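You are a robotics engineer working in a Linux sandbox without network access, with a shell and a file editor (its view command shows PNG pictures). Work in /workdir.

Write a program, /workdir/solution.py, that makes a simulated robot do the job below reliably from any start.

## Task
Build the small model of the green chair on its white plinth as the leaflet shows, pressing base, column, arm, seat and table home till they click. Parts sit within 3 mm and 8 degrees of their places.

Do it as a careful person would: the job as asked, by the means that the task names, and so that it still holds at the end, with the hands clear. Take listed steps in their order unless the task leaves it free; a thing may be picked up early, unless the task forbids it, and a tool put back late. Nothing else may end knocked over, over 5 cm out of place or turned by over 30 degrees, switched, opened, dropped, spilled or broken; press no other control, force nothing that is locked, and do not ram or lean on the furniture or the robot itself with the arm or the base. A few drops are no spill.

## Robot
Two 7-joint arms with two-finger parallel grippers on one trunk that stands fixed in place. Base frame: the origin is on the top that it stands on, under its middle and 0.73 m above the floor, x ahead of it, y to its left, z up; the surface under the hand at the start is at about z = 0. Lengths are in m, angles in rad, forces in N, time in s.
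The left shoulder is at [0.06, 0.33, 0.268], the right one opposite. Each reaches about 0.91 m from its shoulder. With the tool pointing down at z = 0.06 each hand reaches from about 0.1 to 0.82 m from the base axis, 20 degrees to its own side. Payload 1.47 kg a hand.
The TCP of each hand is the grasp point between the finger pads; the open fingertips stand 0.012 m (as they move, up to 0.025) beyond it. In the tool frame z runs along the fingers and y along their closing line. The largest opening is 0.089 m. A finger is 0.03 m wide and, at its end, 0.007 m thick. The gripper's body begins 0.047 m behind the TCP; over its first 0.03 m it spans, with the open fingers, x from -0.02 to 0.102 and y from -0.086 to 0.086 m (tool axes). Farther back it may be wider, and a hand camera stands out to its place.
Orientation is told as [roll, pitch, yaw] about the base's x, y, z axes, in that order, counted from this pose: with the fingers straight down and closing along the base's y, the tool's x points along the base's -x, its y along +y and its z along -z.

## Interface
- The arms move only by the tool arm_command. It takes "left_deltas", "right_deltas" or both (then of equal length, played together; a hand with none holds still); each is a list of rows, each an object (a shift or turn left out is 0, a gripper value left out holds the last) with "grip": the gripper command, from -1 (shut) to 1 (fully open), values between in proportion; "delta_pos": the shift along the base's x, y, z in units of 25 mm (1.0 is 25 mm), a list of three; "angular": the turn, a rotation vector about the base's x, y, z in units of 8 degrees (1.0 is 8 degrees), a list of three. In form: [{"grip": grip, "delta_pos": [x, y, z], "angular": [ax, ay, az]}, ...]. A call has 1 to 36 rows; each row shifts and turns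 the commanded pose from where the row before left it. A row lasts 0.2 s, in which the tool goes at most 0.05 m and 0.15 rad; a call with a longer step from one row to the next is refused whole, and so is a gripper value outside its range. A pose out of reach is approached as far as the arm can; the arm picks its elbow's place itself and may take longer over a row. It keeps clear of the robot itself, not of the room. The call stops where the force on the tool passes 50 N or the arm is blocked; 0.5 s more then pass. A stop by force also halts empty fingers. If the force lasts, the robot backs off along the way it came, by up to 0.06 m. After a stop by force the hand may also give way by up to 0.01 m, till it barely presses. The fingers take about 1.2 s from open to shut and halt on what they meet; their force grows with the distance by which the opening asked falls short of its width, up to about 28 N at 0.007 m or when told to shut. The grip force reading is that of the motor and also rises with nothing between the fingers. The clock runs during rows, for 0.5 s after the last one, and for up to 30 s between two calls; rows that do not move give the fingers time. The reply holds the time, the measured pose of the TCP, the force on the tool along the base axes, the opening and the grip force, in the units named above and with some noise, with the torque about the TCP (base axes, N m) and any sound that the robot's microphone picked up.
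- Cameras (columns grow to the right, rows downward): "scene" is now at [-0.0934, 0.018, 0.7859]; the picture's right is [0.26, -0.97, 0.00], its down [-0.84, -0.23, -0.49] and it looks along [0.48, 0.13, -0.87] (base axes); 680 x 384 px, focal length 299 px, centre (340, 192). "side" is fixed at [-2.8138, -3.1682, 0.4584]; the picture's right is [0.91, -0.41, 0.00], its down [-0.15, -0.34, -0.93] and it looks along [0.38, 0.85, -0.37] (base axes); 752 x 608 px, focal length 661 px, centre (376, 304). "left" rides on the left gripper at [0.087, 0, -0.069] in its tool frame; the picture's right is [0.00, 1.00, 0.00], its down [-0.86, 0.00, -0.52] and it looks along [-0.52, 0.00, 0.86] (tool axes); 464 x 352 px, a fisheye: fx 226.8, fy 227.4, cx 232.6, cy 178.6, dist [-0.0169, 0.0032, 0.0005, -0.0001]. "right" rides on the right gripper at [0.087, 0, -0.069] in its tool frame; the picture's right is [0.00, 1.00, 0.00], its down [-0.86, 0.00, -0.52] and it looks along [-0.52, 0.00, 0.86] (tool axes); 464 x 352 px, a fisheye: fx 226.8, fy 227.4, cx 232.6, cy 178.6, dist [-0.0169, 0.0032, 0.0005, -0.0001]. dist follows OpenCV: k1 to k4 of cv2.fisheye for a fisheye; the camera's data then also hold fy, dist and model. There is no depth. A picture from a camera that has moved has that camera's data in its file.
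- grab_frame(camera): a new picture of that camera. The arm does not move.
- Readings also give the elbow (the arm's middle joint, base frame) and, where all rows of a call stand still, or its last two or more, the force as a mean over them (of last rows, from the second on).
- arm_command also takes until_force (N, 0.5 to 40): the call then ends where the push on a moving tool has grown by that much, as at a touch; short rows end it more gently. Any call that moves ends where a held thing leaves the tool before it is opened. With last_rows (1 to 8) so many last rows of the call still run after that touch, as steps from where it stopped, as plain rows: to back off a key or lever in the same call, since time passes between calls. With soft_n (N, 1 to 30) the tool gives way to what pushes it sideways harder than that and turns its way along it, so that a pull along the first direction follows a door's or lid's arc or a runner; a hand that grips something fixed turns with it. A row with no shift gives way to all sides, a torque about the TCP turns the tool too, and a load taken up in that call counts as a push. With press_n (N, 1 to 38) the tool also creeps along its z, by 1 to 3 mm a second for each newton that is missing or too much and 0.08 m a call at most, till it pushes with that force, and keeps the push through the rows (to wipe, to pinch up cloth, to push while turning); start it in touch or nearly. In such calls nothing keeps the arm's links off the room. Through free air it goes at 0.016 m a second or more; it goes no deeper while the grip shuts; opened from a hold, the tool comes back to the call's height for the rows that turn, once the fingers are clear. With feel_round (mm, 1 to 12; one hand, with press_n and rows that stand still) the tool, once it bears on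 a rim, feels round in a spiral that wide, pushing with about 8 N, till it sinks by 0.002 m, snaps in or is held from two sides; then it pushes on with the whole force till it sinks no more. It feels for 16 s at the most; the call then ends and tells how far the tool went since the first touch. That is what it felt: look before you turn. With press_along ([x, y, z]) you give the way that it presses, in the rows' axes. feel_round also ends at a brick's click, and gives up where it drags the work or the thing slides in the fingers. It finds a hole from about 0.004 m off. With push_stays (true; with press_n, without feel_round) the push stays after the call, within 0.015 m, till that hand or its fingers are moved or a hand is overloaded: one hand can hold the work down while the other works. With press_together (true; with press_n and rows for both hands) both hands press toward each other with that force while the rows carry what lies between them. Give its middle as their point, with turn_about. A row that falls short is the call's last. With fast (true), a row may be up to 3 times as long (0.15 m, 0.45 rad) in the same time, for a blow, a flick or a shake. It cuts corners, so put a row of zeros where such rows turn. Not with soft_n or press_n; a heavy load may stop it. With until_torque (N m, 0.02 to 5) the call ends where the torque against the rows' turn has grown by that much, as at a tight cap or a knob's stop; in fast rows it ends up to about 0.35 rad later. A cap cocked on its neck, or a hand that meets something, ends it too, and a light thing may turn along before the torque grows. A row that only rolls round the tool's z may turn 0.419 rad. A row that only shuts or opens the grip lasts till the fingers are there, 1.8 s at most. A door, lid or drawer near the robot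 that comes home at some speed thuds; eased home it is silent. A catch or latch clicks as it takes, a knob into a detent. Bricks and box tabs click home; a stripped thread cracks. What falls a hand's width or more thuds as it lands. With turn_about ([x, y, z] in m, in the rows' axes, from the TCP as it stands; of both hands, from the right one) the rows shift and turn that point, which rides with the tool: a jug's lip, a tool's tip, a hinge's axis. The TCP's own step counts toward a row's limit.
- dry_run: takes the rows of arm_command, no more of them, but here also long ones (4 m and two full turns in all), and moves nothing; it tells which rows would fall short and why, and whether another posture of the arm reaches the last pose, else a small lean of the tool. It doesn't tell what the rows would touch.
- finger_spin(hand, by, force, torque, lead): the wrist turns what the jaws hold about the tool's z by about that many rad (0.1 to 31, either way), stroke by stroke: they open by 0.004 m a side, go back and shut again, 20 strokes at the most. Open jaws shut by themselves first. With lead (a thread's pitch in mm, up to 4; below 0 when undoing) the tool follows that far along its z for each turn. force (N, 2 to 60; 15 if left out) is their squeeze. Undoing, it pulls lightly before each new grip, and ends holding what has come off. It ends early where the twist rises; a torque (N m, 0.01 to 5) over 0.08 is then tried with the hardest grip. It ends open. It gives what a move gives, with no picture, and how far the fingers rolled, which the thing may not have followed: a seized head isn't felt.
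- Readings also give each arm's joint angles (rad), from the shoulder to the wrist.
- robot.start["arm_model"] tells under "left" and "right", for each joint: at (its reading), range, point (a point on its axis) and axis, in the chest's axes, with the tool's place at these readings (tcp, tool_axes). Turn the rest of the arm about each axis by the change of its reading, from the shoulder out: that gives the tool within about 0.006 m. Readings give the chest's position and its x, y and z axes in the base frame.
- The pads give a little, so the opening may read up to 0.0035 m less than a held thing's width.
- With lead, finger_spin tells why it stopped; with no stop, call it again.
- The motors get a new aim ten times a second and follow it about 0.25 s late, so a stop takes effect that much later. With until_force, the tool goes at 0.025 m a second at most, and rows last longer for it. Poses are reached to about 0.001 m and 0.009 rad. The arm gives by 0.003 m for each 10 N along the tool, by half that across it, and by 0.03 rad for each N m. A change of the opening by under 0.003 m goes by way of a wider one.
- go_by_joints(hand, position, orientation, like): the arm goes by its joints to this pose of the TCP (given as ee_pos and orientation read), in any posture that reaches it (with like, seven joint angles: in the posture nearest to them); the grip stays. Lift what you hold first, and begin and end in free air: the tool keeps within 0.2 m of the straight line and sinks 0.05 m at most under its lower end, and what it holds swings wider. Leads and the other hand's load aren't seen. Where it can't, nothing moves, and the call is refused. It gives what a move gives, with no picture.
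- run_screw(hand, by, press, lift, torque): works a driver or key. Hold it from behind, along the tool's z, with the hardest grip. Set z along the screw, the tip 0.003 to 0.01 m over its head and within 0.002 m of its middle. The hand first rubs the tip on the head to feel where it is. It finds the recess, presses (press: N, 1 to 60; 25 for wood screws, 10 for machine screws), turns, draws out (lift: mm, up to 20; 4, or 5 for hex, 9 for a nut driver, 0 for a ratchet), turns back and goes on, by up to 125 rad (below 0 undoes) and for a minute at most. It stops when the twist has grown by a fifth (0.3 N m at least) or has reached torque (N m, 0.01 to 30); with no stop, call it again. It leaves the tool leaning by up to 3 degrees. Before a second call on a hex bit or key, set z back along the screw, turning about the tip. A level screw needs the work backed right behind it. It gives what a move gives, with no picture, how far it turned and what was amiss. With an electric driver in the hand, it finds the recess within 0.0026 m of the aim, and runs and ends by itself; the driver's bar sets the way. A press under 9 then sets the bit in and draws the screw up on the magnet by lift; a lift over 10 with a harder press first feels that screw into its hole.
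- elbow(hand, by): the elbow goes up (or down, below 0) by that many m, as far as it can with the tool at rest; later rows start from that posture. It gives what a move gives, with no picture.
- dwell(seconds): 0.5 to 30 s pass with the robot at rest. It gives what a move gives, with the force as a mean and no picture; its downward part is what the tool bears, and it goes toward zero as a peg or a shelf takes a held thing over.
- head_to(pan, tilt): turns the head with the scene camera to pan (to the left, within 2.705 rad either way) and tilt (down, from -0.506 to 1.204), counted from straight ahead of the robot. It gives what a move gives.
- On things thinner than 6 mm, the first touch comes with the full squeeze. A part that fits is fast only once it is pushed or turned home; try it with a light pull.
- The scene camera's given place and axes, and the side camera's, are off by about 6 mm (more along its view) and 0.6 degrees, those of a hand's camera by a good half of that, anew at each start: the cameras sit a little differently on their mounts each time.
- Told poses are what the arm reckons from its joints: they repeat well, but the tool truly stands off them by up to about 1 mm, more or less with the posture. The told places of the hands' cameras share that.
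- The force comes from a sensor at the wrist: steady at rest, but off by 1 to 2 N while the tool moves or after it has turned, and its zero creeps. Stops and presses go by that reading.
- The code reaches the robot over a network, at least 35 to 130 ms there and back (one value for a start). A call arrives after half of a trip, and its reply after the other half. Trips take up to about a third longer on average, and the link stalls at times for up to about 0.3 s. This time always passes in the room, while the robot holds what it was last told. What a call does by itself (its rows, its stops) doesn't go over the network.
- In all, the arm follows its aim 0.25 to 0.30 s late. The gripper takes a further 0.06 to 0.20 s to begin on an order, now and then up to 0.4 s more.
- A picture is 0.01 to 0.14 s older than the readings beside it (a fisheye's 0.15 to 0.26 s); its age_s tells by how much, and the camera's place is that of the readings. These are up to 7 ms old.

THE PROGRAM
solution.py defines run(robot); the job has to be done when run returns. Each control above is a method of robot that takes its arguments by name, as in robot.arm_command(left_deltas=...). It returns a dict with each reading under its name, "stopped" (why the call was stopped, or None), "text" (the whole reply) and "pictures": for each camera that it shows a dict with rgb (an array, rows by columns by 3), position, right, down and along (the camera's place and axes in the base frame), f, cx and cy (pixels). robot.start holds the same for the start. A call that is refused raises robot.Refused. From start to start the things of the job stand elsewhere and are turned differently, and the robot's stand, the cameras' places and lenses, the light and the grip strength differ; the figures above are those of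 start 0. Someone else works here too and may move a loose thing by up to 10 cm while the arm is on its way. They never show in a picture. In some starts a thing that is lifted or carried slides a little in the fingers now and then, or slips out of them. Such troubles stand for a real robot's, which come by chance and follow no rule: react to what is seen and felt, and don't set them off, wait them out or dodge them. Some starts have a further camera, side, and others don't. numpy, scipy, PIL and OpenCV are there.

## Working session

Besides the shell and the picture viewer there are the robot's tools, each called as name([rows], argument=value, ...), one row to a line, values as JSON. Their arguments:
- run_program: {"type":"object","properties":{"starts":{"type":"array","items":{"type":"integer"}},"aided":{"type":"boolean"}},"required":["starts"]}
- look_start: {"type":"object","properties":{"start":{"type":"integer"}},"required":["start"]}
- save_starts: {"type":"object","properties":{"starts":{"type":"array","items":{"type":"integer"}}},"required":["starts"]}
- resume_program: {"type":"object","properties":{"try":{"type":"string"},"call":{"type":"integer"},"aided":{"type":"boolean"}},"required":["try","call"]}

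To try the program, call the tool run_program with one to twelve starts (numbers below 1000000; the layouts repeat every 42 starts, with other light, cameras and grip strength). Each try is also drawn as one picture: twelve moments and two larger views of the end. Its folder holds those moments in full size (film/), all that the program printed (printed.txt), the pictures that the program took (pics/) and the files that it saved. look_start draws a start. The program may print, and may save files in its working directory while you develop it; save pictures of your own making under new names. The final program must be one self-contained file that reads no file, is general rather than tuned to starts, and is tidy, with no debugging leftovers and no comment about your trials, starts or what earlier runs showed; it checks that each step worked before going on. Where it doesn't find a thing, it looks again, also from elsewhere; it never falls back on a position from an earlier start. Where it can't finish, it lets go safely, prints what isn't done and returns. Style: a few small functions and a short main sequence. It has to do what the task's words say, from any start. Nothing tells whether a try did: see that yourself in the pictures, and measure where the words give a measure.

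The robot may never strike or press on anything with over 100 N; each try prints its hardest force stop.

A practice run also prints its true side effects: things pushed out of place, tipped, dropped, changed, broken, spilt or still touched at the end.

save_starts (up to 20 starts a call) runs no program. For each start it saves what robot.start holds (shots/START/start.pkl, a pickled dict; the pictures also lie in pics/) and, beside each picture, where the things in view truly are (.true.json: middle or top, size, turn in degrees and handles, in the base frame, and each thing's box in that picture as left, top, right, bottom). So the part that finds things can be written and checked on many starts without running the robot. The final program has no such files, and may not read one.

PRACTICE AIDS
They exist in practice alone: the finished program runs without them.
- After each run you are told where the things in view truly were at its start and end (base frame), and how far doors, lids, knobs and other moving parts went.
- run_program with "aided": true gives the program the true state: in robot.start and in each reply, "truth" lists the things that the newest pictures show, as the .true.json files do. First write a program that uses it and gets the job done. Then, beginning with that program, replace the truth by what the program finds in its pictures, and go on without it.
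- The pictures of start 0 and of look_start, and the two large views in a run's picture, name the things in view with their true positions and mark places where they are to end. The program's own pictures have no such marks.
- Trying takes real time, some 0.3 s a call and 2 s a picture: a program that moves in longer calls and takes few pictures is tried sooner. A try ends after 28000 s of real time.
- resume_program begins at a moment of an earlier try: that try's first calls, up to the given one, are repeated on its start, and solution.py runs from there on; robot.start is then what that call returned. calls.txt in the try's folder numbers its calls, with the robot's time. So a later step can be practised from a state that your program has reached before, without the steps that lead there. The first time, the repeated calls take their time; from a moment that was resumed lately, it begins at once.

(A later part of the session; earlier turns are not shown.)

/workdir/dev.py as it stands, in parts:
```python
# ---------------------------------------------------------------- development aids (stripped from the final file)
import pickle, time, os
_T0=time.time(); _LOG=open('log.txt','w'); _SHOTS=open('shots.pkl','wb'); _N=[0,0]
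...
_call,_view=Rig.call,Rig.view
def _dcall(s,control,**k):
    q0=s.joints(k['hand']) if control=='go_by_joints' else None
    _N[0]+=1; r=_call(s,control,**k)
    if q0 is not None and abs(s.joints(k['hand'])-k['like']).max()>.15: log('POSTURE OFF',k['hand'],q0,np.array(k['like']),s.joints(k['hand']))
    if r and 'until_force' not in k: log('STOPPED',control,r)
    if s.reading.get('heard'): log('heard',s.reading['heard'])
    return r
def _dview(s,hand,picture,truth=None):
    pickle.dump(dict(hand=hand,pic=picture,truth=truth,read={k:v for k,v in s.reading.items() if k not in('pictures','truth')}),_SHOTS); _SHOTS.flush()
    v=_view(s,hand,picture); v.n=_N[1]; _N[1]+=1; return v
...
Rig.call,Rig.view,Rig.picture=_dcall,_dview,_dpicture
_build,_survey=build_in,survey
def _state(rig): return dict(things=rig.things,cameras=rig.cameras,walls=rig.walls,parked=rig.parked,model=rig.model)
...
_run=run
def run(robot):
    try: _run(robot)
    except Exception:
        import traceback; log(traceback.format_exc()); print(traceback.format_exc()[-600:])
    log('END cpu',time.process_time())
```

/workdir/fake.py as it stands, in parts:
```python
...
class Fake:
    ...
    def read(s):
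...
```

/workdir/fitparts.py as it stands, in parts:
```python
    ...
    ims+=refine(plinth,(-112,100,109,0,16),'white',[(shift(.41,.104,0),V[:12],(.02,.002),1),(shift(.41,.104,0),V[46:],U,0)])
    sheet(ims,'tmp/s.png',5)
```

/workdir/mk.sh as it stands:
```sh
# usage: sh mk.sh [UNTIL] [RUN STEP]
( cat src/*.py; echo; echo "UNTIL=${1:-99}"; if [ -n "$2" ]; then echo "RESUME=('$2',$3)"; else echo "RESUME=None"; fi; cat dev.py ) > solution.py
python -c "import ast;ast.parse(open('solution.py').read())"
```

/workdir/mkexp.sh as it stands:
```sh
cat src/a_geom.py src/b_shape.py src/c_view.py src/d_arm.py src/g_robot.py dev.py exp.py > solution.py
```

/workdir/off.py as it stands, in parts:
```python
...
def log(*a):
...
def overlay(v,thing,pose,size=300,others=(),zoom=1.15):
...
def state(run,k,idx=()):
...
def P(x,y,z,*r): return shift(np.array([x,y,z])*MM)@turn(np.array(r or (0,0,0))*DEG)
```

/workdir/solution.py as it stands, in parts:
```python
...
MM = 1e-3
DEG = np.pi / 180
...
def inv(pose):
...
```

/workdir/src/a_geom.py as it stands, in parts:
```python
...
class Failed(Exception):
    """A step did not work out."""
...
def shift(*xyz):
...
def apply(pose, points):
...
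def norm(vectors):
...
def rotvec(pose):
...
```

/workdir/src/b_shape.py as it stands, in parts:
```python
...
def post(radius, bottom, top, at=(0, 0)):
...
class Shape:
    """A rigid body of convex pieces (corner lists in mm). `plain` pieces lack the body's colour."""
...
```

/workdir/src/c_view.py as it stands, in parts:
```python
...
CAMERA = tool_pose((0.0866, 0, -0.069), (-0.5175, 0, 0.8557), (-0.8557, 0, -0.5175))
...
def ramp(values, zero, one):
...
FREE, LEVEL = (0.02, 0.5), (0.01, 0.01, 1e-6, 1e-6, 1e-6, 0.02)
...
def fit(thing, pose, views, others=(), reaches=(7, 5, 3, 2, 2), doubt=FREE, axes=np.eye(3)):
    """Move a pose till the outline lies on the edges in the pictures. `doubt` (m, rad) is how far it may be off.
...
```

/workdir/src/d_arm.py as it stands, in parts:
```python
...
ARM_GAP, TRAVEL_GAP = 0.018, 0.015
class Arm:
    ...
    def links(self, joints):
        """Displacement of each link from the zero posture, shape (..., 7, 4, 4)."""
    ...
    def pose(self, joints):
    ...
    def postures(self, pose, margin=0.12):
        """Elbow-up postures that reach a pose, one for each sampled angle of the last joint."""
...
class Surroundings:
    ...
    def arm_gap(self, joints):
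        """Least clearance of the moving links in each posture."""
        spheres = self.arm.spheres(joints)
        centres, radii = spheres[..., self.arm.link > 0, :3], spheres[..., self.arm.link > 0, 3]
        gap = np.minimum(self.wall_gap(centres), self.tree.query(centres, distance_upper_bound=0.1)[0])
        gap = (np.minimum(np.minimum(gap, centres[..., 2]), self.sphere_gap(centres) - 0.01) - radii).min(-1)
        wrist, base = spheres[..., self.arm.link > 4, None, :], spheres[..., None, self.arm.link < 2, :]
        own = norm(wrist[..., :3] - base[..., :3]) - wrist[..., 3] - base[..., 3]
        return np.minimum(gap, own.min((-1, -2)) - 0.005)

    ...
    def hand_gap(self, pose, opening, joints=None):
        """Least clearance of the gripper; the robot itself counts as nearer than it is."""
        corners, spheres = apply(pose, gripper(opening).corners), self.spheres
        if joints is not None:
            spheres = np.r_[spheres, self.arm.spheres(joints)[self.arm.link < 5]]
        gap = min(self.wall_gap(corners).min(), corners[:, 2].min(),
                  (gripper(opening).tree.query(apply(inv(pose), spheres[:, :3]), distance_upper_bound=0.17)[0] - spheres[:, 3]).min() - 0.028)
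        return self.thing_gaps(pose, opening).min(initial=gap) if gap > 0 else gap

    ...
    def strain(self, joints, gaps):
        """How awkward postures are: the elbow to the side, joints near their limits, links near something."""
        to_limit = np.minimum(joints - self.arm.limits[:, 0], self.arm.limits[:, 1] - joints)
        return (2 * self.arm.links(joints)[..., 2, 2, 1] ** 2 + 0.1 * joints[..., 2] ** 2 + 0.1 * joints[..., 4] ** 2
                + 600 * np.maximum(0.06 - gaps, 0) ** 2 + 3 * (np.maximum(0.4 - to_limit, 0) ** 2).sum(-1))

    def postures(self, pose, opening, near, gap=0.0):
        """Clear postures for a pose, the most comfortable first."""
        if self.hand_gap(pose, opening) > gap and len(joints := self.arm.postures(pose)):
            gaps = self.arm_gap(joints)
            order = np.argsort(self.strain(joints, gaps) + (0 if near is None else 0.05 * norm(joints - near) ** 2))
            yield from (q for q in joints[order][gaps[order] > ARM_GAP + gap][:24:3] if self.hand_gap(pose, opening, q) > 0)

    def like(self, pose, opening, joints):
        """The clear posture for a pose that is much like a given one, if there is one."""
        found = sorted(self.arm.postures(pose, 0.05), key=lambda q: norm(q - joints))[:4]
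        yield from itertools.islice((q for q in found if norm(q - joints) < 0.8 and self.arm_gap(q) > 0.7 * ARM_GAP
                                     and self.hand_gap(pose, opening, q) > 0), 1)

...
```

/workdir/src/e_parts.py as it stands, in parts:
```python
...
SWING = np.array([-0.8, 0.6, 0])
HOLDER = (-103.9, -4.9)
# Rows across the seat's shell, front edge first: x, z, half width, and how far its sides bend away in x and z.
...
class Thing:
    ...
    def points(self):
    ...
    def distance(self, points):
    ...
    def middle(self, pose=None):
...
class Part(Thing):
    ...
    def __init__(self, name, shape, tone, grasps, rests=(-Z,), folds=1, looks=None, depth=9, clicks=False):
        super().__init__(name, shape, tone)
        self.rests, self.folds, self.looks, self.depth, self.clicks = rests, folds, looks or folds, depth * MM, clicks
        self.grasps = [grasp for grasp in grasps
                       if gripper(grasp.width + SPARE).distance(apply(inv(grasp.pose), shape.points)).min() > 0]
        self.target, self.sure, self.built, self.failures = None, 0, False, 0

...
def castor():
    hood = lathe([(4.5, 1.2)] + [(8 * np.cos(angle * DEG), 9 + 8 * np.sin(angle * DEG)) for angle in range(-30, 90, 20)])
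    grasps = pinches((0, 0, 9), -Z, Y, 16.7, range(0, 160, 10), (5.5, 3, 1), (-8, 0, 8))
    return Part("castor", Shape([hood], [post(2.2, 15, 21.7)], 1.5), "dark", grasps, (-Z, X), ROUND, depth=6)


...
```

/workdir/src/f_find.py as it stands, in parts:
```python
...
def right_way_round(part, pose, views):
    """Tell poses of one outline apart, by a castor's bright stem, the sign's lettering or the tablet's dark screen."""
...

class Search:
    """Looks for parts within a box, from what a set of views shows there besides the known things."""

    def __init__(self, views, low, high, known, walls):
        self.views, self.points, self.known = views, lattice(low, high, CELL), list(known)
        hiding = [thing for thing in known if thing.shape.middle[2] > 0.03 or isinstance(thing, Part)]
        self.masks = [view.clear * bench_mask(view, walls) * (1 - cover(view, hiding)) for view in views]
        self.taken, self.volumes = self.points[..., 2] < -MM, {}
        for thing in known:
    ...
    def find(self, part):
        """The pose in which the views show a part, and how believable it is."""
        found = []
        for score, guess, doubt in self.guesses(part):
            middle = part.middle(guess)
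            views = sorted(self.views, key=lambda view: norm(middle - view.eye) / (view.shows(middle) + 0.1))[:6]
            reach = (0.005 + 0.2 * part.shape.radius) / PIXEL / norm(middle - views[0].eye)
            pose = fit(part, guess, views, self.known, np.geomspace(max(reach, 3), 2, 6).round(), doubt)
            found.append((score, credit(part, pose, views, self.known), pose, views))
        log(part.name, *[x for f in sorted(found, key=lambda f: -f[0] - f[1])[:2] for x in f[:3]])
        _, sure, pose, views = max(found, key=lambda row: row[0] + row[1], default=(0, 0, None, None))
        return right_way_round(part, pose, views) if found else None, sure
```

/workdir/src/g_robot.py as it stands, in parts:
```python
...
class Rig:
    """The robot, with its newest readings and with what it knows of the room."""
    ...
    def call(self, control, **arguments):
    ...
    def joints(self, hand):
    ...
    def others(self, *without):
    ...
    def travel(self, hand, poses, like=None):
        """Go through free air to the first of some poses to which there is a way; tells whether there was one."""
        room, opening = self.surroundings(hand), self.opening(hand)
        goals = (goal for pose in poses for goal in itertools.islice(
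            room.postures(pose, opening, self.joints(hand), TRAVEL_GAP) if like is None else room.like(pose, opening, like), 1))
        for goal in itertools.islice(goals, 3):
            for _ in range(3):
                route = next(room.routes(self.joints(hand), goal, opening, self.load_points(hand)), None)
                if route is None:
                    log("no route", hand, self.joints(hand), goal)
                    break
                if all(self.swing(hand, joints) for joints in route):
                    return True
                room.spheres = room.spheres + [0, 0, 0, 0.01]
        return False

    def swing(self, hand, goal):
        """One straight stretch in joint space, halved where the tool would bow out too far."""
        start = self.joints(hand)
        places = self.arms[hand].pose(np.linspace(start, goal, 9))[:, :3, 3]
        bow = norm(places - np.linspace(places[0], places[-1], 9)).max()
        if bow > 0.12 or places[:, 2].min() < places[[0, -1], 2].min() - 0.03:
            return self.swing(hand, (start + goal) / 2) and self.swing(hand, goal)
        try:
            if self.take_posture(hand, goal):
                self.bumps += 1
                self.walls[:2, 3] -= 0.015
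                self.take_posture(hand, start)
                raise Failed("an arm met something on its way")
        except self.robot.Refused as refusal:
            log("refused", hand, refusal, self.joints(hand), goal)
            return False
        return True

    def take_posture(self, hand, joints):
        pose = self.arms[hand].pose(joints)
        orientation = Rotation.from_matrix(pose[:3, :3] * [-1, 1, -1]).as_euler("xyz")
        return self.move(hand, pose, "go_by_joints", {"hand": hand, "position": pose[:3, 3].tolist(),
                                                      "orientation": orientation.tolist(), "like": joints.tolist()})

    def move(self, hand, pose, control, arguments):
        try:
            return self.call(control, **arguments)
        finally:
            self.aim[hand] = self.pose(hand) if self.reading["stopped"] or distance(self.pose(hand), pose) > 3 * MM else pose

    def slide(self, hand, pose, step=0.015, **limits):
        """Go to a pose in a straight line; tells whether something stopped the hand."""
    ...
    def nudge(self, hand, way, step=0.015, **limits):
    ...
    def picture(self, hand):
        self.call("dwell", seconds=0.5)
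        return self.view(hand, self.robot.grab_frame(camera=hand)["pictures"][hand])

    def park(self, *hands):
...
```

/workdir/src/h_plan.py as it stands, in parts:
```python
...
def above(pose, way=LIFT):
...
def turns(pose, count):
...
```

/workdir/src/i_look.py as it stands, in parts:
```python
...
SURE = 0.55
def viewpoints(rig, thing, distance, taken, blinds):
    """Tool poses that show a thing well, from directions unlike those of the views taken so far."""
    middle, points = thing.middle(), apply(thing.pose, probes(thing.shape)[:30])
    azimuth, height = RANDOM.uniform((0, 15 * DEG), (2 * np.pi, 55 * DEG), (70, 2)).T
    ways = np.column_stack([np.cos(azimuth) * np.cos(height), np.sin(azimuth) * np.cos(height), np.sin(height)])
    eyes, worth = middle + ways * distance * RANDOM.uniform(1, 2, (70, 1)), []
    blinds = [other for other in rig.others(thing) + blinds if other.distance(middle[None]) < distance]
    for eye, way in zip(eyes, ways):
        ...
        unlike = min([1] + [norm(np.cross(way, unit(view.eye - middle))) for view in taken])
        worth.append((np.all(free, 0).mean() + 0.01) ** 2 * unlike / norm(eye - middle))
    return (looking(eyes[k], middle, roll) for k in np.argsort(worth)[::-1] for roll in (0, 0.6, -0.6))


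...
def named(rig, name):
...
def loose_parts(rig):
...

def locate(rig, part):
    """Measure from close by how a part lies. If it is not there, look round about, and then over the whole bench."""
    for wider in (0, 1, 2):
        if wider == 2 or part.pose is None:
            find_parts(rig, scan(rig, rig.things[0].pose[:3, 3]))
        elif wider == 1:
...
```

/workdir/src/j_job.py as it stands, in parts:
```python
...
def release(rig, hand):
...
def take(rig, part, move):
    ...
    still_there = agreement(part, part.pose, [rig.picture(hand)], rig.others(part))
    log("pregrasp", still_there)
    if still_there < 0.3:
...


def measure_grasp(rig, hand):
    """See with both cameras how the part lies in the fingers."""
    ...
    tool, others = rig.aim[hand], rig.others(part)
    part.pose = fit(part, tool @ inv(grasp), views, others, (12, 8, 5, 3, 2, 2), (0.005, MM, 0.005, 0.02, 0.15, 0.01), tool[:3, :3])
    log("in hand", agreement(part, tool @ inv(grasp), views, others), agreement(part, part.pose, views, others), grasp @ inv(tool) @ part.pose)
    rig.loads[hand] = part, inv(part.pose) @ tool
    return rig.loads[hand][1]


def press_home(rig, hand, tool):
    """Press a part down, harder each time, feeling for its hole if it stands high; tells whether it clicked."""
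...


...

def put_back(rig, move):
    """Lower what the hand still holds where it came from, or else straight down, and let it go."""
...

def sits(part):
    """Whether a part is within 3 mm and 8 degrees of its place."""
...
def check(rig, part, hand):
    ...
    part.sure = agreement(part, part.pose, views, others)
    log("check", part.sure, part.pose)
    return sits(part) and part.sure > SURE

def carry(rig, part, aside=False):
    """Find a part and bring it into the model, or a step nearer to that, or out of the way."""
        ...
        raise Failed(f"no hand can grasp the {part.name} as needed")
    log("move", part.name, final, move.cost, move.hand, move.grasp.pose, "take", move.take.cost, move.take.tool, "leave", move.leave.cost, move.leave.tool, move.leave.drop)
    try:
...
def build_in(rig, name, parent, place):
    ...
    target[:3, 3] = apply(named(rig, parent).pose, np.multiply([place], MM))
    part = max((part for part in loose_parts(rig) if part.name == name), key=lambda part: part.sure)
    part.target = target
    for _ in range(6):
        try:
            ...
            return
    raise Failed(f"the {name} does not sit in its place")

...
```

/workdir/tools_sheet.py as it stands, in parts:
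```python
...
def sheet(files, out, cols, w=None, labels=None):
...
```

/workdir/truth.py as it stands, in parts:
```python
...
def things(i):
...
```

```bash
cd /workdir && sed -i 's/- spheres\[:, 3\]).min() - 0.028)/- spheres[:, 3]).min() - 0.036)/; s/self.sphere_gap(centres) - 0.01)/self.sphere_gap(centres) - 0.015)/' src/d_arm.py && sed -i 's/^import pickle, time, os/import pickle, time, os\ncv2.setNumThreads(1)/' dev.py && sh mk.sh; python -c "
import threadpoolctl" ; env | grep -i thread
```

```text
Traceback (most recent call last):
  File "<string>", line 2, in <module>
    import threadpoolctl
ModuleNotFoundError: No module named 'threadpoolctl'
```

run_program(starts=[0], aided=true)

```text
start 0: the program ran to its end; ended at 448 s after 260 calls; force stops 0; side effects: none; picture: runs/033_start0/film.png
truly, at the start (base frame, m): model castor middle [0.177, 0.325, 0.011], turned -102.0 degrees; model castor middle [0.279, 0.225, 0.011], turned 33.0 degrees; model castor middle [0.163, -0.056, 0.011], turned -21.0 degrees; model castor middle [0.239, 0.105, 0.024], turned 111.0 degrees; model castor middle [0.157, 0.253, 0.011], turned -165.0 degrees; model tablet middle [0.276, -0.086, 0.03], turned -90.0 degrees; model bottle middle [0.224, 0.179, 0.035], turned -9.0 degrees; model sign middle [0.228, -0.086, 0.027], turned -90.0 degrees; model star base middle [0.439, -0.164, 0.022], turned -93.0 degrees; model column middle [0.34, 0.443, 0.051], turned -91.0 degrees; model swing arm middle [0.128, 0.104, 0.043], turned -117.0 degrees; model seat middle [0.445, 0.361, 0.077], turned -91.0 degrees; model table middle [0.272, -0.216, 0.027], turned -90.0 degrees; leaflet middle [0.635, 0.104, 0.133], turned -90.0 degrees;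 model parts board middle [0.377, 0.372, 0.014], turned -91.0 degrees; castor strip middle [0.239, 0.104, 0.007], turned -90.0 degrees
truly, at the end (base frame, m): model castor middle [0.279, 0.225, 0.011], turned 33.0 degrees; model castor middle [0.163, -0.056, 0.011], turned -21.0 degrees; model castor middle [0.239, 0.105, 0.024], turned 111.0 degrees; model castor middle [0.157, 0.253, 0.011], turned -165.0 degrees; model tablet middle [0.276, -0.086, 0.03], turned -90.0 degrees; model bottle middle [0.224, 0.179, 0.035], turned -9.0 degrees; model sign middle [0.31, 0.104, 0.031], turned -90.0 degrees; model star base middle [0.439, -0.164, 0.022], turned -93.0 degrees; model column middle [0.34, 0.443, 0.051], turned -91.0 degrees; model swing arm middle [0.128, 0.104, 0.043], turned -117.0 degrees; model seat middle [0.445, 0.361, 0.077], turned -91.0 degrees; model table middle [0.272, -0.215, 0.027], turned -90.0 degrees; lamp post middle [0.434, -0.401, 0.097], turned -90.0 degrees
truly, parts that move: display table bottle holder slides from 0 (shut) to 86 (open) mm: 0 at the start, 0 to 0 on the way, 0 at the end
Stopped, as there is no way to carry the castor. Not built in: castor, castor, castor, castor, castor, star base, column, swing arm, seat, table, tablet, bottle
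```

```bash
cd /workdir && cat > lg.sh <<'E'
# usage: sh lg.sh RUN FROMSTEP [N]
sed -n "/=== STEP $2 /,\$p" runs/$1/log.txt | grep -v "  marks" | sed -E 's/^\[ *([0-9]+) c([0-9]+) p([0-9]+)\]/\1 c\2 p\3/; s/, / /g' | cut -c1-${W:-150} | head -${3:-50}
E
sh lg.sh 033_start0 0 32
```

```text
121 c82 p28 === STEP 0 sign cpu 48.69
126 c87 p29 POSTURE OFF left [0.99 0.223 0.246 2.084 -0.162 1.031 -0.335] [1.444 -0.006 -0.271 2.533 0.212 0.358 2.67] [1.148 -0.005 0.024 2.531 0.216
130 c92 p31 sign 0.7584 0.8195 <[228.2 -85.4 12.0] [0.0 0.0 -0.1]> 0.6084 0.8331 <[228.5 -85.4 12.3] [0.4 -0.5 -0.2]>
131 c92 p31 move sign True 0.05025 left <[0.0 0.0 39.5] [127.3 127.3 0.0]> take 0.03109 <[228.2 -85.4 51.5] [-127.2 127.4 0.0]> leave 0.01915 <[310.2 
135 c98 p32 pregrasp 0.7429
137 c101 p32 width 0.004 0.0036
149 c112 p35 in hand 0.6317 0.7948 <[0.1 2.0 0.5] [0.5 -0.2 -0.5]>
153 c114 p35 lowered [-0.623 -0.452 2.099] [0.3 -1.3 -0.3]
161 c122 p37 no route right [0.651 0.703 0.075 1.292 0.37 1.59 0.726] [1.15 -0.271 -0.004 2.784 -2.032 0.317 -0.812]
162 c122 p37 no route right [0.651 0.703 0.075 1.292 0.37 1.59 0.726] [1.704 -0.376 -0.772 2.827 -2.845 0.327 0.209]
164 c122 p37 no route right [0.651 0.703 0.075 1.292 0.37 1.59 0.726] [1.475 -0.183 -0.425 2.798 -2.924 0.463 0.506]
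170 c127 p38 check 0.6972 <[309.8 103.9 14.5] [0.3 -0.8 -179.3]>
170 c127 p38 sits? sign [-0.35 -0.042 -1.503] 0.9763
170 c127 p38 === STEP 1 castor cpu 57.39
185 c143 p41 castor 0.5509 0.842 <[179.2 325.5 0.6] [8.3 -10.2 1.0]> 0.5354 0.8516 <[171.9 322.2 14.6] [65.7 125.5 43.9]>
190 c143 p41 move castor True 1.553 right <[4.8 0.0 33.4] [-173.9 -0.0 46.6]> take 0.3025 <[182.5 324.2 33.7] [-173.9 -0.0 46.6]> leave 0.4806 <[486.8
199 c150 p42 pregrasp 0.7622
203 c153 p42 width 0.0169 0.0167
204 c155 p42 refused right it found no way there; nothing moved [1.201 1.037 0.044 0.935 0.461 1.381 1.089] [0.987 0.695 -0.025 1.49 -0.557 1.128 -1.1
205 c156 p42 refused right it found no way there; nothing moved [1.201 1.037 0.044 0.935 0.461 1.381 1.089] [0.987 0.695 -0.025 1.49 -0.557 1.128 -1.1
205 c157 p42 refused right it found no way there; nothing moved [1.201 1.037 0.044 0.935 0.461 1.381 1.089] [0.987 0.695 -0.025 1.49 -0.557 1.128 -1.1
209 c161 p42 FAILED there is no way to carry the castor
221 c174 p45 castor 0.5503 0.7483 <[171.1 321.7 12.9] [55.0 116.6 46.7]> 0.5574 0.7397 <[178.6 320.7 0.4] [-19.4 -6.7 -16.6]>
225 c174 p45 move castor True 1.671 right <[4.8 0.0 33.4] [-173.9 -0.0 46.6]> take 0.3006 <[183.2 323.8 32.5] [-173.9 -0.0 46.6]> leave 0.4806 <[486.8
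232 c181 p46 pregrasp 0.563
234 c184 p46 width 0.0169 0.0167
236 c186 p46 refused right it found no way there; nothing moved [1.166 1.035 0.112 0.948 0.405 1.363 1.105] [0.987 0.695 -0.025 1.49 -0.557 1.128 -1.1
236 c187 p46 refused right it found no way there; nothing moved [1.166 1.035 0.112 0.948 0.405 1.363 1.105] [0.987 0.695 -0.025 1.49 -0.557 1.128 -1.1
237 c188 p46 refused right it found no way there; nothing moved [1.166 1.035 0.112 0.948 0.405 1.363 1.105] [0.987 0.695 -0.025 1.49 -0.557 1.128 -1.1
241 c192 p46 FAILED there is no way to carry the castor
254 c207 p49 castor 0.2642 0.7962 <[181.3 322.7 0.5] [3.3 -17.6 -39.7]> 0.2644 0.7905 <[181.5 322.7 0.6] [-3.4 -18.2 4.2]>
260 c207 p49 move castor True 1.702 right <[3.8 0.0 31.6] [-173.9 -0.0 46.6]> take 0.3072 <[182.5 323.1 31.7] [-173.9 -0.0 46.6]> leave 0.8029 <[487.5
```

```bash
cd /workdir && python - <<'E'
p='src/g_robot.py'; s=open(p).read()
a=s.index('        try:\n            if self.take_posture'); b=s.index('    def take_posture')
s=s[:a]+'''        for share in np.linspace(0, 1, int(norm(goal - start) / 0.4) + 2)[1:]:
            if self.take_posture(hand, goal):
                break
            if self.slide(hand, self.arms[hand].pose(start + (goal - start) * share)):
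                return False
        if self.reading["stopped"]:
            self.bumps += 1
            self.walls[:2, 3] -= 0.015
            self.take_posture(hand, start)
            raise Failed("an arm met something on its way")
        return True

'''+s[b:]
a=s.index('        return self.move(hand, pose, "go_by_joints"'); b=s.index('    def move(')
s=s[:a]+'''        try:
            self.move(hand, pose, "go_by_joints", {"hand": hand, "position": pose[:3, 3].tolist(),
                                                   "orientation": orientation.tolist(), "like": joints.tolist()})
        except self.robot.Refused:
            log("refused", hand, self.joints(hand), joints)
            return False
        return True

'''+s[b:]
s=s.replace("            return self.call(control, **arguments)\n        finally","            self.call(control, **arguments)\n        finally")
s=s.replace('''halved where the tool would bow out too far."""''','''halved where it bows out far. Where that is refused, rows go part of it."""''')
s=s.replace("itertools.islice(goals, 3)","itertools.islice(goals, 5)")
open(p,'w').write(s)
p='src/d_arm.py'; s=open(p).read()
a=s.index('    def postures(self, pose, opening, near'); b=s.index('    def like(')
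s=s[:a]+'''    def postures(self, pose, opening, near=None, roomy=False):
        """Clear postures for a pose, the most comfortable first; if `roomy`, only those with room to spare."""
        if self.hand_gap(pose, opening) > roomy * TRAVEL_GAP and len(joints := self.arm.postures(pose)):
            gaps = self.arm_gap(joints)
            strain = self.strain(joints, gaps)
            order = np.argsort(strain + (0 if near is None else 0.05 * norm(joints - near) ** 2))
            usable = (gaps > ARM_GAP + roomy * TRAVEL_GAP) & (strain * roomy < 1.2)
            yield from (q for q in joints[order[usable[order]]][:24:3] if self.hand_gap(pose, opening, q) > roomy * 0.005)

'''+s[b:]
open(p,'w').write(s)
p='src/g_robot.py'; s=open(p).read()
s=s.replace("self.joints(hand), TRAVEL_GAP)","self.joints(hand), True)")
open(p,'w').write(s)
p='src/e_parts.py'; s=open(p).read()
s=s.replace("Shape([hood], [post(2.2, 15, 21.7)], 1.5)","Shape([hood], [post(2.2, 0, 21.7)], 1.5)")
open(p,'w').write(s)
p='src/f_find.py'; s=open(p).read()
s=s.replace('''        return right_way_round(part, pose, views) if found else None, sure
''','''        return grounded(part, right_way_round(part, pose, views), views, self.known) if found else None, sure
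''').replace('''class Search:''','''def grounded(part, pose, views, others):
    """Refit a part that seems to rest on the bench or on a board, so that it does."""
    gaps = apply(pose, part.shape.corners)[:, 2].min() - np.array([0, BOARD * MM])
    gap = min(gaps, key=abs)
    return fit(part, shift(-Z * gap) @ pose, views, others, (4, 2), LEVEL) if abs(gap) < 3 * MM and part.shape.radius < 0.05 else pose


class Search:''')
open(p,'w').write(s)
p='src/e_parts.py'; s=open(p).read()
s=s.replace("HOLDER = (","BOARD = 12\nHOLDER = (")
open(p,'w').write(s)
p='src/j_job.py'; s=open(p).read()
a=s.index('def press_home'); b=s.index('def put_back')
s=s[:a]+'''def press_home(rig, hand, part, tool, drop):
    """Press a part down, harder each time, feeling for its hole while it stands high; tells whether it is home."""
    def height():
        return (rig.pose(hand) - tool)[2, 3] - drop

    def home():
        return rig.clicks > 0 if part.clicks else height() < 2.5 * MM

    for force in (3, 5, 8) if part.clicks else (2,):
        if not home():
            feel = {"feel_round": 4} if height() > 2.5 * MM else {}
            rig.call("arm_command", **{hand + "_deltas": [{}] * 8}, press_n=force, press_along=[0, 0, -1], **feel)
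            rig.aim[hand] = rig.pose(hand)
            log("pressed", force, feel, (rig.pose(hand) - tool)[:3, 3] / MM, rig.force(hand), rig.reading["stopped"])
    return home()


def leave(rig, part, move, final):
    hand, station, depth = move.hand, move.leave, part.depth * final
    if not rig.travel(hand, [above(station.tool)], station.joints):
        raise Failed(f"there is no way to carry the {part.name}")
    for _ in range(3):
        tool, rig.clicks = station.part @ measure_grasp(rig, hand), 0
        if not rig.slide(hand, above(tool, max(depth, station.drop) + 0.004), 0.005, until_force=5):
            rig.slide(hand, above(tool, -1.5 * MM), MM, until_force=3)
        log("lowered", (rig.pose(hand) - tool)[:3, 3] / MM, rig.force(hand))
        if not final or press_home(rig, hand, part, tool, station.drop):
            return release(rig, hand)
        rig.nudge(hand, Z * (above(tool) - rig.aim[hand])[2, 3])
    raise Failed(f"the {part.name} does not go into its place")


'''+s[b:]
s=s.replace('''    rig.loads[hand] = part, inv(part.pose) @ tool
''','''    log("   vs truth", vs_truth(rig, part), "parent", *[(fit(p, p.pose, views, rig.others(p), (3, 2), (MM, 1e-6)) - p.pose)[:3, 3] / MM for p in [part.parent] if p])
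    rig.loads[hand] = part, inv(part.pose) @ tool
''').replace("    part.target = target\n","    part.target, part.parent = target, named(rig, parent)\n").replace('log("check", part.sure, part.pose)','log("check", part.sure, vs_truth(rig, part))').replace('log("pregrasp", still_there)','log("pregrasp", still_there, vs_truth(rig, part))')
s=s.replace('''move.hand, move.grasp.pose, "take", move.take.cost, move.take.tool, "leave", move.leave.cost, move.leave.tool, move.leave.drop)''','''move.hand, "take", move.take.cost, lean(move.take.tool), "leave", move.leave.cost, lean(move.leave.tool), move.leave.drop, move.grasp.pose, move.leave.part)''')
open(p,'w').write(s)
p='src/e_parts.py'; s=open(p).read()
s=s.replace("self.target, self.sure, self.built, self.failures = None, 0, False, 0","self.parent, self.target, self.sure, self.built, self.failures = None, None, 0, False, 0")
open(p,'w').write(s)
E
cat >> dev.py <<'E'
def lean(T): return '%d°'%round(np.arccos(np.clip(-T[2,2],-1,1))/DEG)
def vs_truth(rig,part):
    c=[t for t in rig.truth if t['name'].endswith(part.name)]
    if not c: return '-'
    c=min(c,key=lambda c:norm(c['centre']-part.middle())); P=min(turns(part.pose,part.folds),key=lambda P:norm(c['centre']-part.middle(P)))
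    return '%s t%d/%d'%(np.round((part.middle(P)-c['centre'])*1e3,1).tolist(),np.arccos(np.clip(P[2,2],-1,1))/DEG,c.get('tilt',0))
E
sh mk.sh
```

```text
(no output)
```

run_program(starts=[0], aided=true)

```text
start 0: the program ran to its end; ended at 1159 s after 632 calls; force stops 0; side effects: none; picture: runs/034_start0/film.png
truly, at the start (base frame, m): model castor middle [0.177, 0.325, 0.011], turned -102.0 degrees; model castor middle [0.279, 0.225, 0.011], turned 33.0 degrees; model castor middle [0.163, -0.056, 0.011], turned -21.0 degrees; model castor middle [0.239, 0.105, 0.024], turned 111.0 degrees; model castor middle [0.157, 0.253, 0.011], turned -165.0 degrees; model tablet middle [0.276, -0.086, 0.03], turned -90.0 degrees; model bottle middle [0.224, 0.179, 0.035], turned -9.0 degrees; model sign middle [0.228, -0.086, 0.027], turned -90.0 degrees; model star base middle [0.439, -0.164, 0.022], turned -93.0 degrees; model column middle [0.34, 0.443, 0.051], turned -91.0 degrees; model swing arm middle [0.128, 0.104, 0.043], turned -117.0 degrees; model seat middle [0.445, 0.361, 0.077], turned -91.0 degrees; model table middle [0.272, -0.216, 0.027], turned -90.0 degrees; leaflet middle [0.635, 0.104, 0.133], turned -90.0 degrees; model parts board middle [0.377, 0.372, 0.014], turned -91.0 degrees; castor strip middle [0.239, 0.104, 0.007], turned -90.0 degrees
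truly, at the end (base frame, m): model castor middle [0.177, 0.325, 0.011], turned -102.0 degrees; model castor middle [0.279, 0.225, 0.011], turned 33.0 degrees; model castor middle [0.239, 0.105, 0.024], turned 111.0 degrees; model castor middle [0.157, 0.253, 0.011], turned -165.0 degrees; model tablet middle [0.276, -0.086, 0.03], turned -90.0 degrees; model bottle middle [0.224, 0.179, 0.035], turned -9.0 degrees; model sign middle [0.31, 0.104, 0.031], turned 90.0 degrees; model star base middle [0.439, -0.164, 0.022], turned -93.0 degrees; model column middle [0.34, 0.443, 0.051], turned -91.0 degrees; model swing arm middle [0.128, 0.104, 0.043], turned -117.0 degrees; model seat middle [0.445, 0.361, 0.077], turned -91.0 degrees; model table middle [0.272, -0.216, 0.027], turned -90.0 degrees; lamp post middle [0.434, -0.401, 0.097], turned -90.0 degrees
truly, parts that move: display table bottle holder slides from 0 (shut) to 86 (open) mm: 0 at the start, 0 to 0 on the way, 0 at the end
Stopped, as the castor is nowhere to be seen. Not built in: castor, castor, castor, castor, castor, star base, column, swing arm, seat, table, tablet, bottle
```

```bash
cd /workdir && sh lg.sh 034_start0 0 200 | grep -v "POSTURE" | head -48; grep FAILED runs/034_start0/log.txt
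```

```text
118 c82 p28 === STEP 0 sign cpu 38.95
129 c93 p31 sign 0.9722 0.6852 <[228.2 -85.6 12.0] [-0.0 0.0 -0.4]> 0.8222 0.6757 <[228.5 -86.0 12.1] [-1.1 1.4 179.2]>
130 c93 p31 move sign True 0.04983 left take 0.03118 0° leave 0.01865 0° 0 <[0.0 0.0 39.5] [127.3 127.3 0.0]> <[310.2 103.8 16.0] [0.0 -0.0 -0.0]>
137 c99 p32 pregrasp 0.6506 [0.2 0.3 0.0] t0/0
140 c102 p32 width 0.004 0.0036
157 c113 p35 in hand 0.7631 0.8758 <[0.4 1.3 0.2] [0.7 -0.5 -0.1]>
157 c113 p35    vs truth [0.5 -0.1 0.2] t0/0 parent [0.194 0.115 -0.437]
162 c115 p35 lowered [0.072 0.742 0.761] [0.0 0.4 0.2]
171 c123 p37 no route right [0.49 0.237 0.099 2.265 1.084 0.967 0.808] [1.215 -0.16 -0.102 2.783 -2.742 0.454 0.471]
178 c128 p38 check 0.8988 [0.2 -0.3 -1.1] t0/0
178 c128 p38 sits? sign [0.013 -0.062 -1.06] 0.6987
178 c128 p38 === STEP 1 castor cpu 45.26
193 c142 p41 castor 0.6297 0.7607 <[165.3 -53.6 1.1] [10.8 -14.9 2.0]> 0.6297 0.7426 <[158.0 -48.7 11.3] [72.5 69.8 -9.8]>
194 c142 p41 move castor True 0.5993 right take 0.09268 0° leave 0.5066 0° 0.0022 <[0.0 0.0 28.0] [0.0 180.0 0.0]> <[490.2 103.6 16.0] [0.0 0.0 -105.0
202 c149 p42 pregrasp 0.783 [0.2 0.8 -0.1] t0/0
206 c152 p42 width 0.0166 0.0167
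215 c156 p43 no route left [-0.168 -0.51 0.155 1.742 0.086 1.552 -0.002] [0.554 -0.083 0.509 2.552 -1.237 0.94 -0.096]
218 c156 p43 no route left [-0.168 -0.51 0.155 1.742 0.086 1.552 -0.002] [-0.023 -0.565 0.489 2.861 1.497 0.409 1.58]
221 c156 p43 no route left [-0.168 -0.51 0.155 1.742 0.086 1.552 -0.002] [-0.111 -0.653 0.963 2.858 2.117 0.153 0.838]
235 c163 p45 in hand 0.2945 0.5502 <[-3.6 0.4 2.2] [0.0 3.0 -0.0]>
235 c163 p45    vs truth [0.3 0.4 1.2] t2/0 parent [0.192 0.419 -0.558]
238 c165 p45 lowered [-0.083 0.919 4.931] [-0.6 -0.3 0.8]
252 c166 p45 STOPPED arm_command stopped in row 8 (right hand): it sank and bears again or is held from two sides; the commanded pose is now the measu
252 c166 p45 pressed 2 {'feel_round': 4} [-1.483 3.819 6.031] [0.0 -1.1 0.5] stopped in row 8 (right hand): it sank and bears again or is held from tw
271 c178 p48 in hand 0.6352 0.6872 <[-0.8 0.0 0.0] [0.1 2.8 -0.0]>
271 c178 p48    vs truth [0.7 0.7 0.9] t2/3 parent [-0.176 0.213 -0.186]
274 c180 p48 lowered [0.15 1.087 4.84] [0.3 0.7 0.7]
289 c181 p48 pressed 2 {'feel_round': 4} [-1.35 3.687 5.24] [0.5 -0.4 1.1] None
296 c188 p50 in hand 0.5856 0.7474 <[-1.4 0.3 1.7] [0.1 3.3 -0.0]>
296 c188 p50    vs truth [1.4 2.9 2.6] t3/6 parent [0.464 -0.246 -0.418]
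299 c190 p50 lowered [0.353 0.013 7.737] [-0.3 -0.4 0.7]
312 c191 p50 pressed 2 {'feel_round': 4} [-1.147 4.413 6.637] [2.3 -0.4 2.8] None
314 c192 p50 no route left [0.077 -0.386 0.443 2.787 2.07 0.281 1.049] [-0.186 -0.509 0.169 1.74 0.09 1.555 -0.009]
314 c192 p50 no route left [0.077 -0.386 0.443 2.787 2.07 0.281 1.049] [-0.186 -0.509 0.169 1.74 0.09 1.555 -0.009]
325 c198 p50 FAILED the castor does not go into its place
341 c213 p53 castor 0.6252 0.7055 <[162.5 -53.2 0.5] [10.5 -13.1 132.3]> 0.6252 0.7023 <[162.6 -52.9 0.5] [14.9 -3.3 46.7]>
343 c213 p53 move castor True 0.6925 right take 0.09474 0° leave 0.5066 0° 0.0022 <[0.0 0.0 28.0] [0.0 180.0 0.0]> <[490.2 103.6 16.0] [0.0 0.0 -105.0
350 c220 p54 pregrasp 0.7857 [-0.1 0.9 -0.1] t0/0
352 c223 p54 width 0.0166 0.0167
366 c234 p57 in hand 0.3853 0.6064 <[-2.7 0.7 1.6] [0.1 3.5 -0.0]>
366 c234 p57    vs truth [0.4 0.4 0.6] t3/0 parent [-0.1 -0.169 -0.245]
369 c236 p57 lowered [0.26 0.423 3.673] [-0.1 -0.5 0.5]
373 c240 p58 no route left [-0.126 -0.428 0.346 2.871 1.862 0.635 0.166] [-0.63 -0.407 1.584 2.488 -0.595 0.647 -2.007]
378 c245 p59 no route left [-0.126 -0.428 0.346 2.871 1.862 0.635 0.166] [0.623 -0.143 -0.119 2.704 -2.66 0.296 -0.367]
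379 c245 p59 no route left [-0.126 -0.428 0.346 2.871 1.862 0.635 0.166] [-0.487 -0.324 1.326 2.67 -1.374 0.412 -0.82]
380 c245 p59 no route left [-0.126 -0.428 0.346 2.871 1.862 0.635 0.166] [2.048 0.301 -1.02 2.451 -1.072 0.8 -1.484]
381 c245 p59 no route left [-0.126 -0.428 0.346 2.871 1.862 0.635 0.166] [0.515 -0.169 0.224 2.811 -2.166 0.555 0.253]
386 c249 p60 check 0.5062 [0.4 0.2 -1.1] t0/0
[ 325 c198 p50] FAILED the castor does not go into its place
[ 658 c398 p97] FAILED the castor does not go into its place
[ 816 c516 p131] FAILED the castor is nowhere to be seen
[ 977 c630 p165] FAILED the castor is nowhere to be seen
```

```bash
cd /workdir && sh lg.sh 034_start0 0 400 | grep -v "POSTURE\|no route" | sed -n '37,62p'; cat > tmp/a.py <<'E'
import sys; sys.path.insert(0,'/workdir')
from off import *
rig,V=state('034_start0',1,[42,43,44,54,55,56,57,58,59,60])
c=named(rig,'castor'); ims=[]
for i,v in V.items():
    t=min(v.s['truth'],key=lambda t:norm(np.subtract(t['centre'],(.49,.104,.05)))); print(i,t['centre'],end='')
    ims.append(overlay(v,c,shift(t['centre']-Z*.0109),240,rig.things[:1],zoom=3))
sheet(ims,'tmp/s.png',5)
E
python tmp/a.py
```

```text
386 c249 p60 check 0.5062 [0.4 0.2 -1.1] t0/0
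386 c249 p60 sits? castor [0.234 0.631 -0.934] 0.9809
403 c268 p63 castor 0.7886 0.4021 <[496.5 107.0 20.2] [90.1 17.0 -133.5]> 0.793 0.3907 <[488.6 96.9 19.4] [-59.0 -13.4 -36.1]>
421 c286 p68 castor 0.7122 0.8643 <[488.3 95.7 22.9] [-70.0 47.7 39.7]> 0.721 0.8456 <[481.8 101.0 23.2] [-24.2 81.5 7.1]>
431 c296 p71 castor 0.7058 0.385 <[493.8 109.9 19.0] [-5.2 -71.6 99.6]> 0.6901 0.3901 <[490.7 112.3 23.2] [62.9 101.5 -99.6]>
483 c356 p90 seat 0.7405 0.9504 <[439.0 361.8 18.0] [-0.2 -0.2 -0.4]> 0.6739 0.9512 <[439.0 361.8 18.1] [-0.2 -0.2 -0.4]>
484 c356 p90 table 0.7428 0.8129 <[325.0 -161.8 19.6] [-0.2 -0.5 -0.1]> 0.6927 0.8133 <[325.0 -161.8 19.6] [-0.2 -0.5 -0.2]>
486 c356 p90 star base 0.7007 0.8839 <[431.3 -162.7 -1.5] [-0.1 0.1 -3.4]> 0.3975 0.1034 <[290.9 -224.4 71.3] [2.2 -50.6 151.4]>
489 c356 p90 tablet 0.8241 0.9565 <[276.1 -86.5 12.0] [-0.0 -0.0 0.4]> 0.6741 0.9552 <[276.1 -87.0 12.7] [0.1 -1.6 -179.7]>
489 c356 p90 bottle 0.4044 0.8848 <[224.5 179.5 11.0] [-0.2 0.3 -103.3]> 0.404 0.7231 <[224.4 179.8 39.8] [129.6 124.1 -0.5]>
491 c356 p90 swing arm 0.1494 0.9876 <[151.6 60.5 0.2] [-0.6 -2.4 -26.9]> 0.167 0.5001 <[109.8 144.8 -0.7] [4.6 2.6 153.0]>
492 c356 p90 column 0.56 0.8118 <[340.0 443.4 12.0] [0.0 -0.0 -0.0]> 0.402 0.3524 <[478.6 140.4 12.3] [67.6 34.2 -17.3]>
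493 c356 p90 castor 0.6636 0.8772 <[481.8 107.0 21.3] [-89.0 60.6 -123.8]> 0.6448 0.873 <[493.7 110.5 26.4] [40.2 -117.9 48.7]>
494 c356 p90 castor 0.4279 0.96 <[273.0 224.2 3.5] [-49.4 24.3 -90.5]> 0.4264 0.9608 <[285.2 224.8 3.9] [-13.8 -42.9 12.2]>
496 c356 p90 castor 0.3356 0.9518 <[152.9 246.9 12.7] [-114.3 21.1 -29.7]> 0.3235 0.957 <[161.1 259.9 14.1] [32.1 -126.5 51.0]>
497 c356 p90 castor 0.3811 0.9099 <[238.8 112.6 15.5] [5.4 72.7 -138.4]> 0.33 0.96 <[173.6 327.5 1.1] [9.3 25.8 -12.6]>
499 c356 p90 castor 0.3471 0.9545 <[173.7 317.7 7.9] [-69.9 50.8 19.5]> 0.3343 0.9518 <[185.4 323.8 6.8] [51.0 -66.7 -84.2]>
515 c368 p93 castor 0.5405 0.7934 <[156.2 252.1 0.4] [-2.5 9.3 3.4]> 0.5341 0.754 <[162.5 246.8 4.4] [-59.6 -16.7 47.0]>
520 c368 p93 move castor True 1.964 left take 0.4865 30° leave 0.6648 30° 0 <[4.8 0.0 33.4] [-173.9 -0.0 46.6]> <[490.2 103.6 16.0] [0.0 0.0 -90.0]>
526 c374 p94 pregrasp 0.6783 [0.3 -0.5 -0.1] t0/0
529 c377 p94 width 0.0166 0.0167
545 c381 p95 in hand 0.259 0.5129 <[0.3 -1.0 1.8] [-0.1 2.3 0.1]>
545 c381 p95    vs truth [-0.8 -2.1 1.6] t2/0 parent [-0.167 0.175 0.384]
553 c382 p95 lowered [-0.212 -0.353 23.578] [-0.3 -0.1 0.9]
567 c383 p95 pressed 2 {'feel_round': 4} [0.388 3.047 24.378] [0.4 0.0 1.8] None
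587 c386 p96 in hand 0.2306 0.546 <[2.4 0.4 -0.5] [0.0 0.9 -0.0]>
42 [0.491, 0.106, 0.075]43 [0.491, 0.106, 0.075]44 [0.491, 0.106, 0.075]54 [0.491, 0.105, 0.075]55 [0.491, 0.105, 0.075]56 [0.491, 0.105, 0.075]57 [0.49, 0.104, 0.027]58 [0.49, 0.104, 0.027]59 [0.49, 0.104, 0.027]60 [0.49, 0.104, 0.027]
```

View /workdir/tmp/s.png

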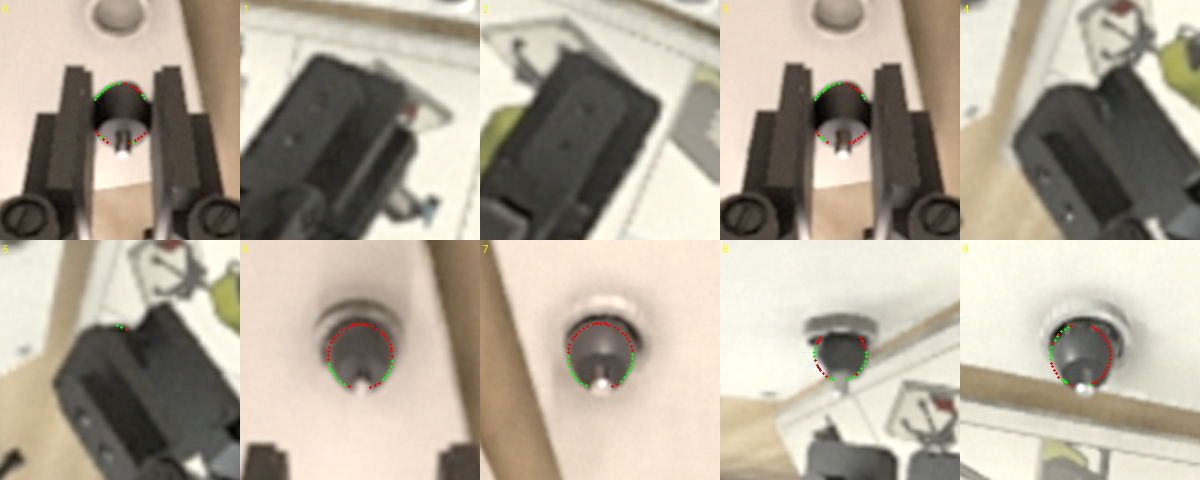

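```bash
cd /workdir && python - <<'E'
p='src/g_robot.py'; s=open(p).read()
s=s.replace('''        self.call("dwell", seconds=0.5)
        return self.view(hand, self.robot.grab_frame(camera=hand)["pictures"][hand])
''','''        """A view from a hand at rest, which also tells where exactly the hand has come to stand."""
        self.call("dwell", seconds=0.5)
        view = self.view(hand, self.robot.grab_frame(camera=hand)["pictures"][hand])
        self.aim[hand] = shift((view.told @ inv(CAMERA) - self.pose(hand))[:3, 3] / 2) @ self.pose(hand)
        return view
''')
open(p,'w').write(s)
p='dev.py'; s=open(p).read()
a=s.index('def _dview'); b=s.index('_build,_survey')
s=s[:a]+'''def _dview(s,hand,picture):
    pickle.dump(dict(hand=hand,pic=picture,truth=_TR[0],read={k:v for k,v in s.reading.items() if k not in('pictures','truth')}),_SHOTS); _SHOTS.flush()
    v=_view(s,hand,picture); v.n=_N[1]; _N[1]+=1; s.truth=_TR[0] or []; return v
Rig.call,Rig.view=_dcall,_dview
_TR=[None]
class _Proxy:
    def __init__(s,r): s.r=r
    def __getattr__(s,k): return getattr(s.r,k)
    def grab_frame(s,camera):
        r=s.r.grab_frame(camera=camera); _N[0]+=1; _TR[0]=r.get('truth'); return r
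'''+s[b:]
s=s.replace("try: _run(robot)","try: _run(_Proxy(robot))").replace("if q0 is not None and abs(s.joints(k['hand'])-k['like']).max()>.15","if q0 is not None and abs(s.joints(k['hand'])-k['like']).max()>.4")
s=s.replace("if r and 'until_force' not in k:","if r and 'until_force' not in k and 'press_n' not in k:")
open(p,'w').write(s)
p='src/d_arm.py'; s=open(p).read()
a=s.index('        to_limit = np.minimum'); b=s.index('    def postures(self, pose, opening, near')
s=s[:a]+'''        low, high = self.arm.limits.T + [[0.4, 0.4, 0.4, 0.4, 0.4, 2.4, 0.4], [-0.4, -0.4, -0.4, -1.5, -0.4, -0.4, -0.4]]
        return (2 * self.arm.links(joints)[..., 2, 2, 1] ** 2 + 0.1 * joints[..., 2] ** 2 + 0.1 * joints[..., 4] ** 2
                + 600 * np.maximum(0.06 - gaps, 0) ** 2 + 3 * norm(joints - np.clip(joints, low, high)) ** 2)

'''+s[b:]
open(p,'w').write(s)
p='src/e_parts.py'; s=open(p).read()
s=s.replace("(5.5, 3, 1), (-8, 0, 8))","(2.5, 0.5), (-8, 0, 8))")
open(p,'w').write(s)
p='src/i_look.py'; s=open(p).read()
s=s.replace("worth.append((np.all(free, 0).mean() + 0.01) ** 2 * unlike / norm(eye - middle))","worth.append(ramp(np.all(free, 0).mean(), 0.25, 1) ** 2 * unlike / norm(eye - middle))")
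s=s.replace("for k in np.argsort(worth)[::-1] for roll","for k in np.argsort(worth)[::-1] if worth[k] for roll")
open(p,'w').write(s)
p='src/j_job.py'; s=open(p).read()
s=s.replace("(0.005, MM, 0.005, 0.02, 0.15, 0.01)","(0.003, 0.5 * MM, 0.0015, 0.02, 0.1, 0.01)")
s=s.replace("return sits(part) and part.sure > SURE","return sits(part) and part.sure > 0.3")
s=s.replace('''    locate(rig, part)
    move''','''    locate(rig, part)
    if not aside and not part.clicks and sits(part):
        part.built = True
        return
    move''')
a=s.index('    part = max((part for part in loose'); b=s.index('    raise Failed(f"the {name} does not sit')
s=s[:a]+'''    for attempt in range(8):
        part = max((part for part in loose_parts(rig) if part.name == name),
                   key=lambda part: part.sure - 0.2 * part.failures + (part.pose is not None and distance(part.pose, target) < 0.03))
        part.target, part.parent = target, named(rig, parent)
        try:
            for other in loose_parts(rig):
                if other.pose is not None and other is not part and rig.things[0].distance(other.points() * (X + Y)).min() < MM:
                    carry(rig, other, aside=True)
            carry(rig, part)
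        except Failed as reason:
            log("FAILED", reason)
            part.failures += 1
            if attempt >= MAXFAIL or rig.bumps > 3:
                raise
        if part.built:
            return
'''+s[b:]
open(p,'w').write(s)
E
echo 'MAXFAIL=1' >> dev.py; sh mk.sh 99 034_start0 1; python - <<'E'
from off import *
rig,V=state('034_start0',1,range(24,60)); D=[]
for v in V.values():
    rig.reading=v.s['read']; d=inv(rig.pose(v.s['hand']))@v.told@inv(CAMERA); D.append(np.r_[d[:3,3]*1e3,rotvec(d)/DEG])
print(np.mean(D,0),np.std(D,0),rig.arms['left'].limits.T)
E
```

```text
[ 0.21  0.04 -0.19 -0.    0.02  0.02] [0.34 0.36 0.45 0.05 0.04 0.04] [[-3.05 -2.02 -3.05 -0.05 -3.05 -1.66 -3.05]
 [ 3.05  2.06  3.05  3.16  3.05  3.11  3.05]]
```

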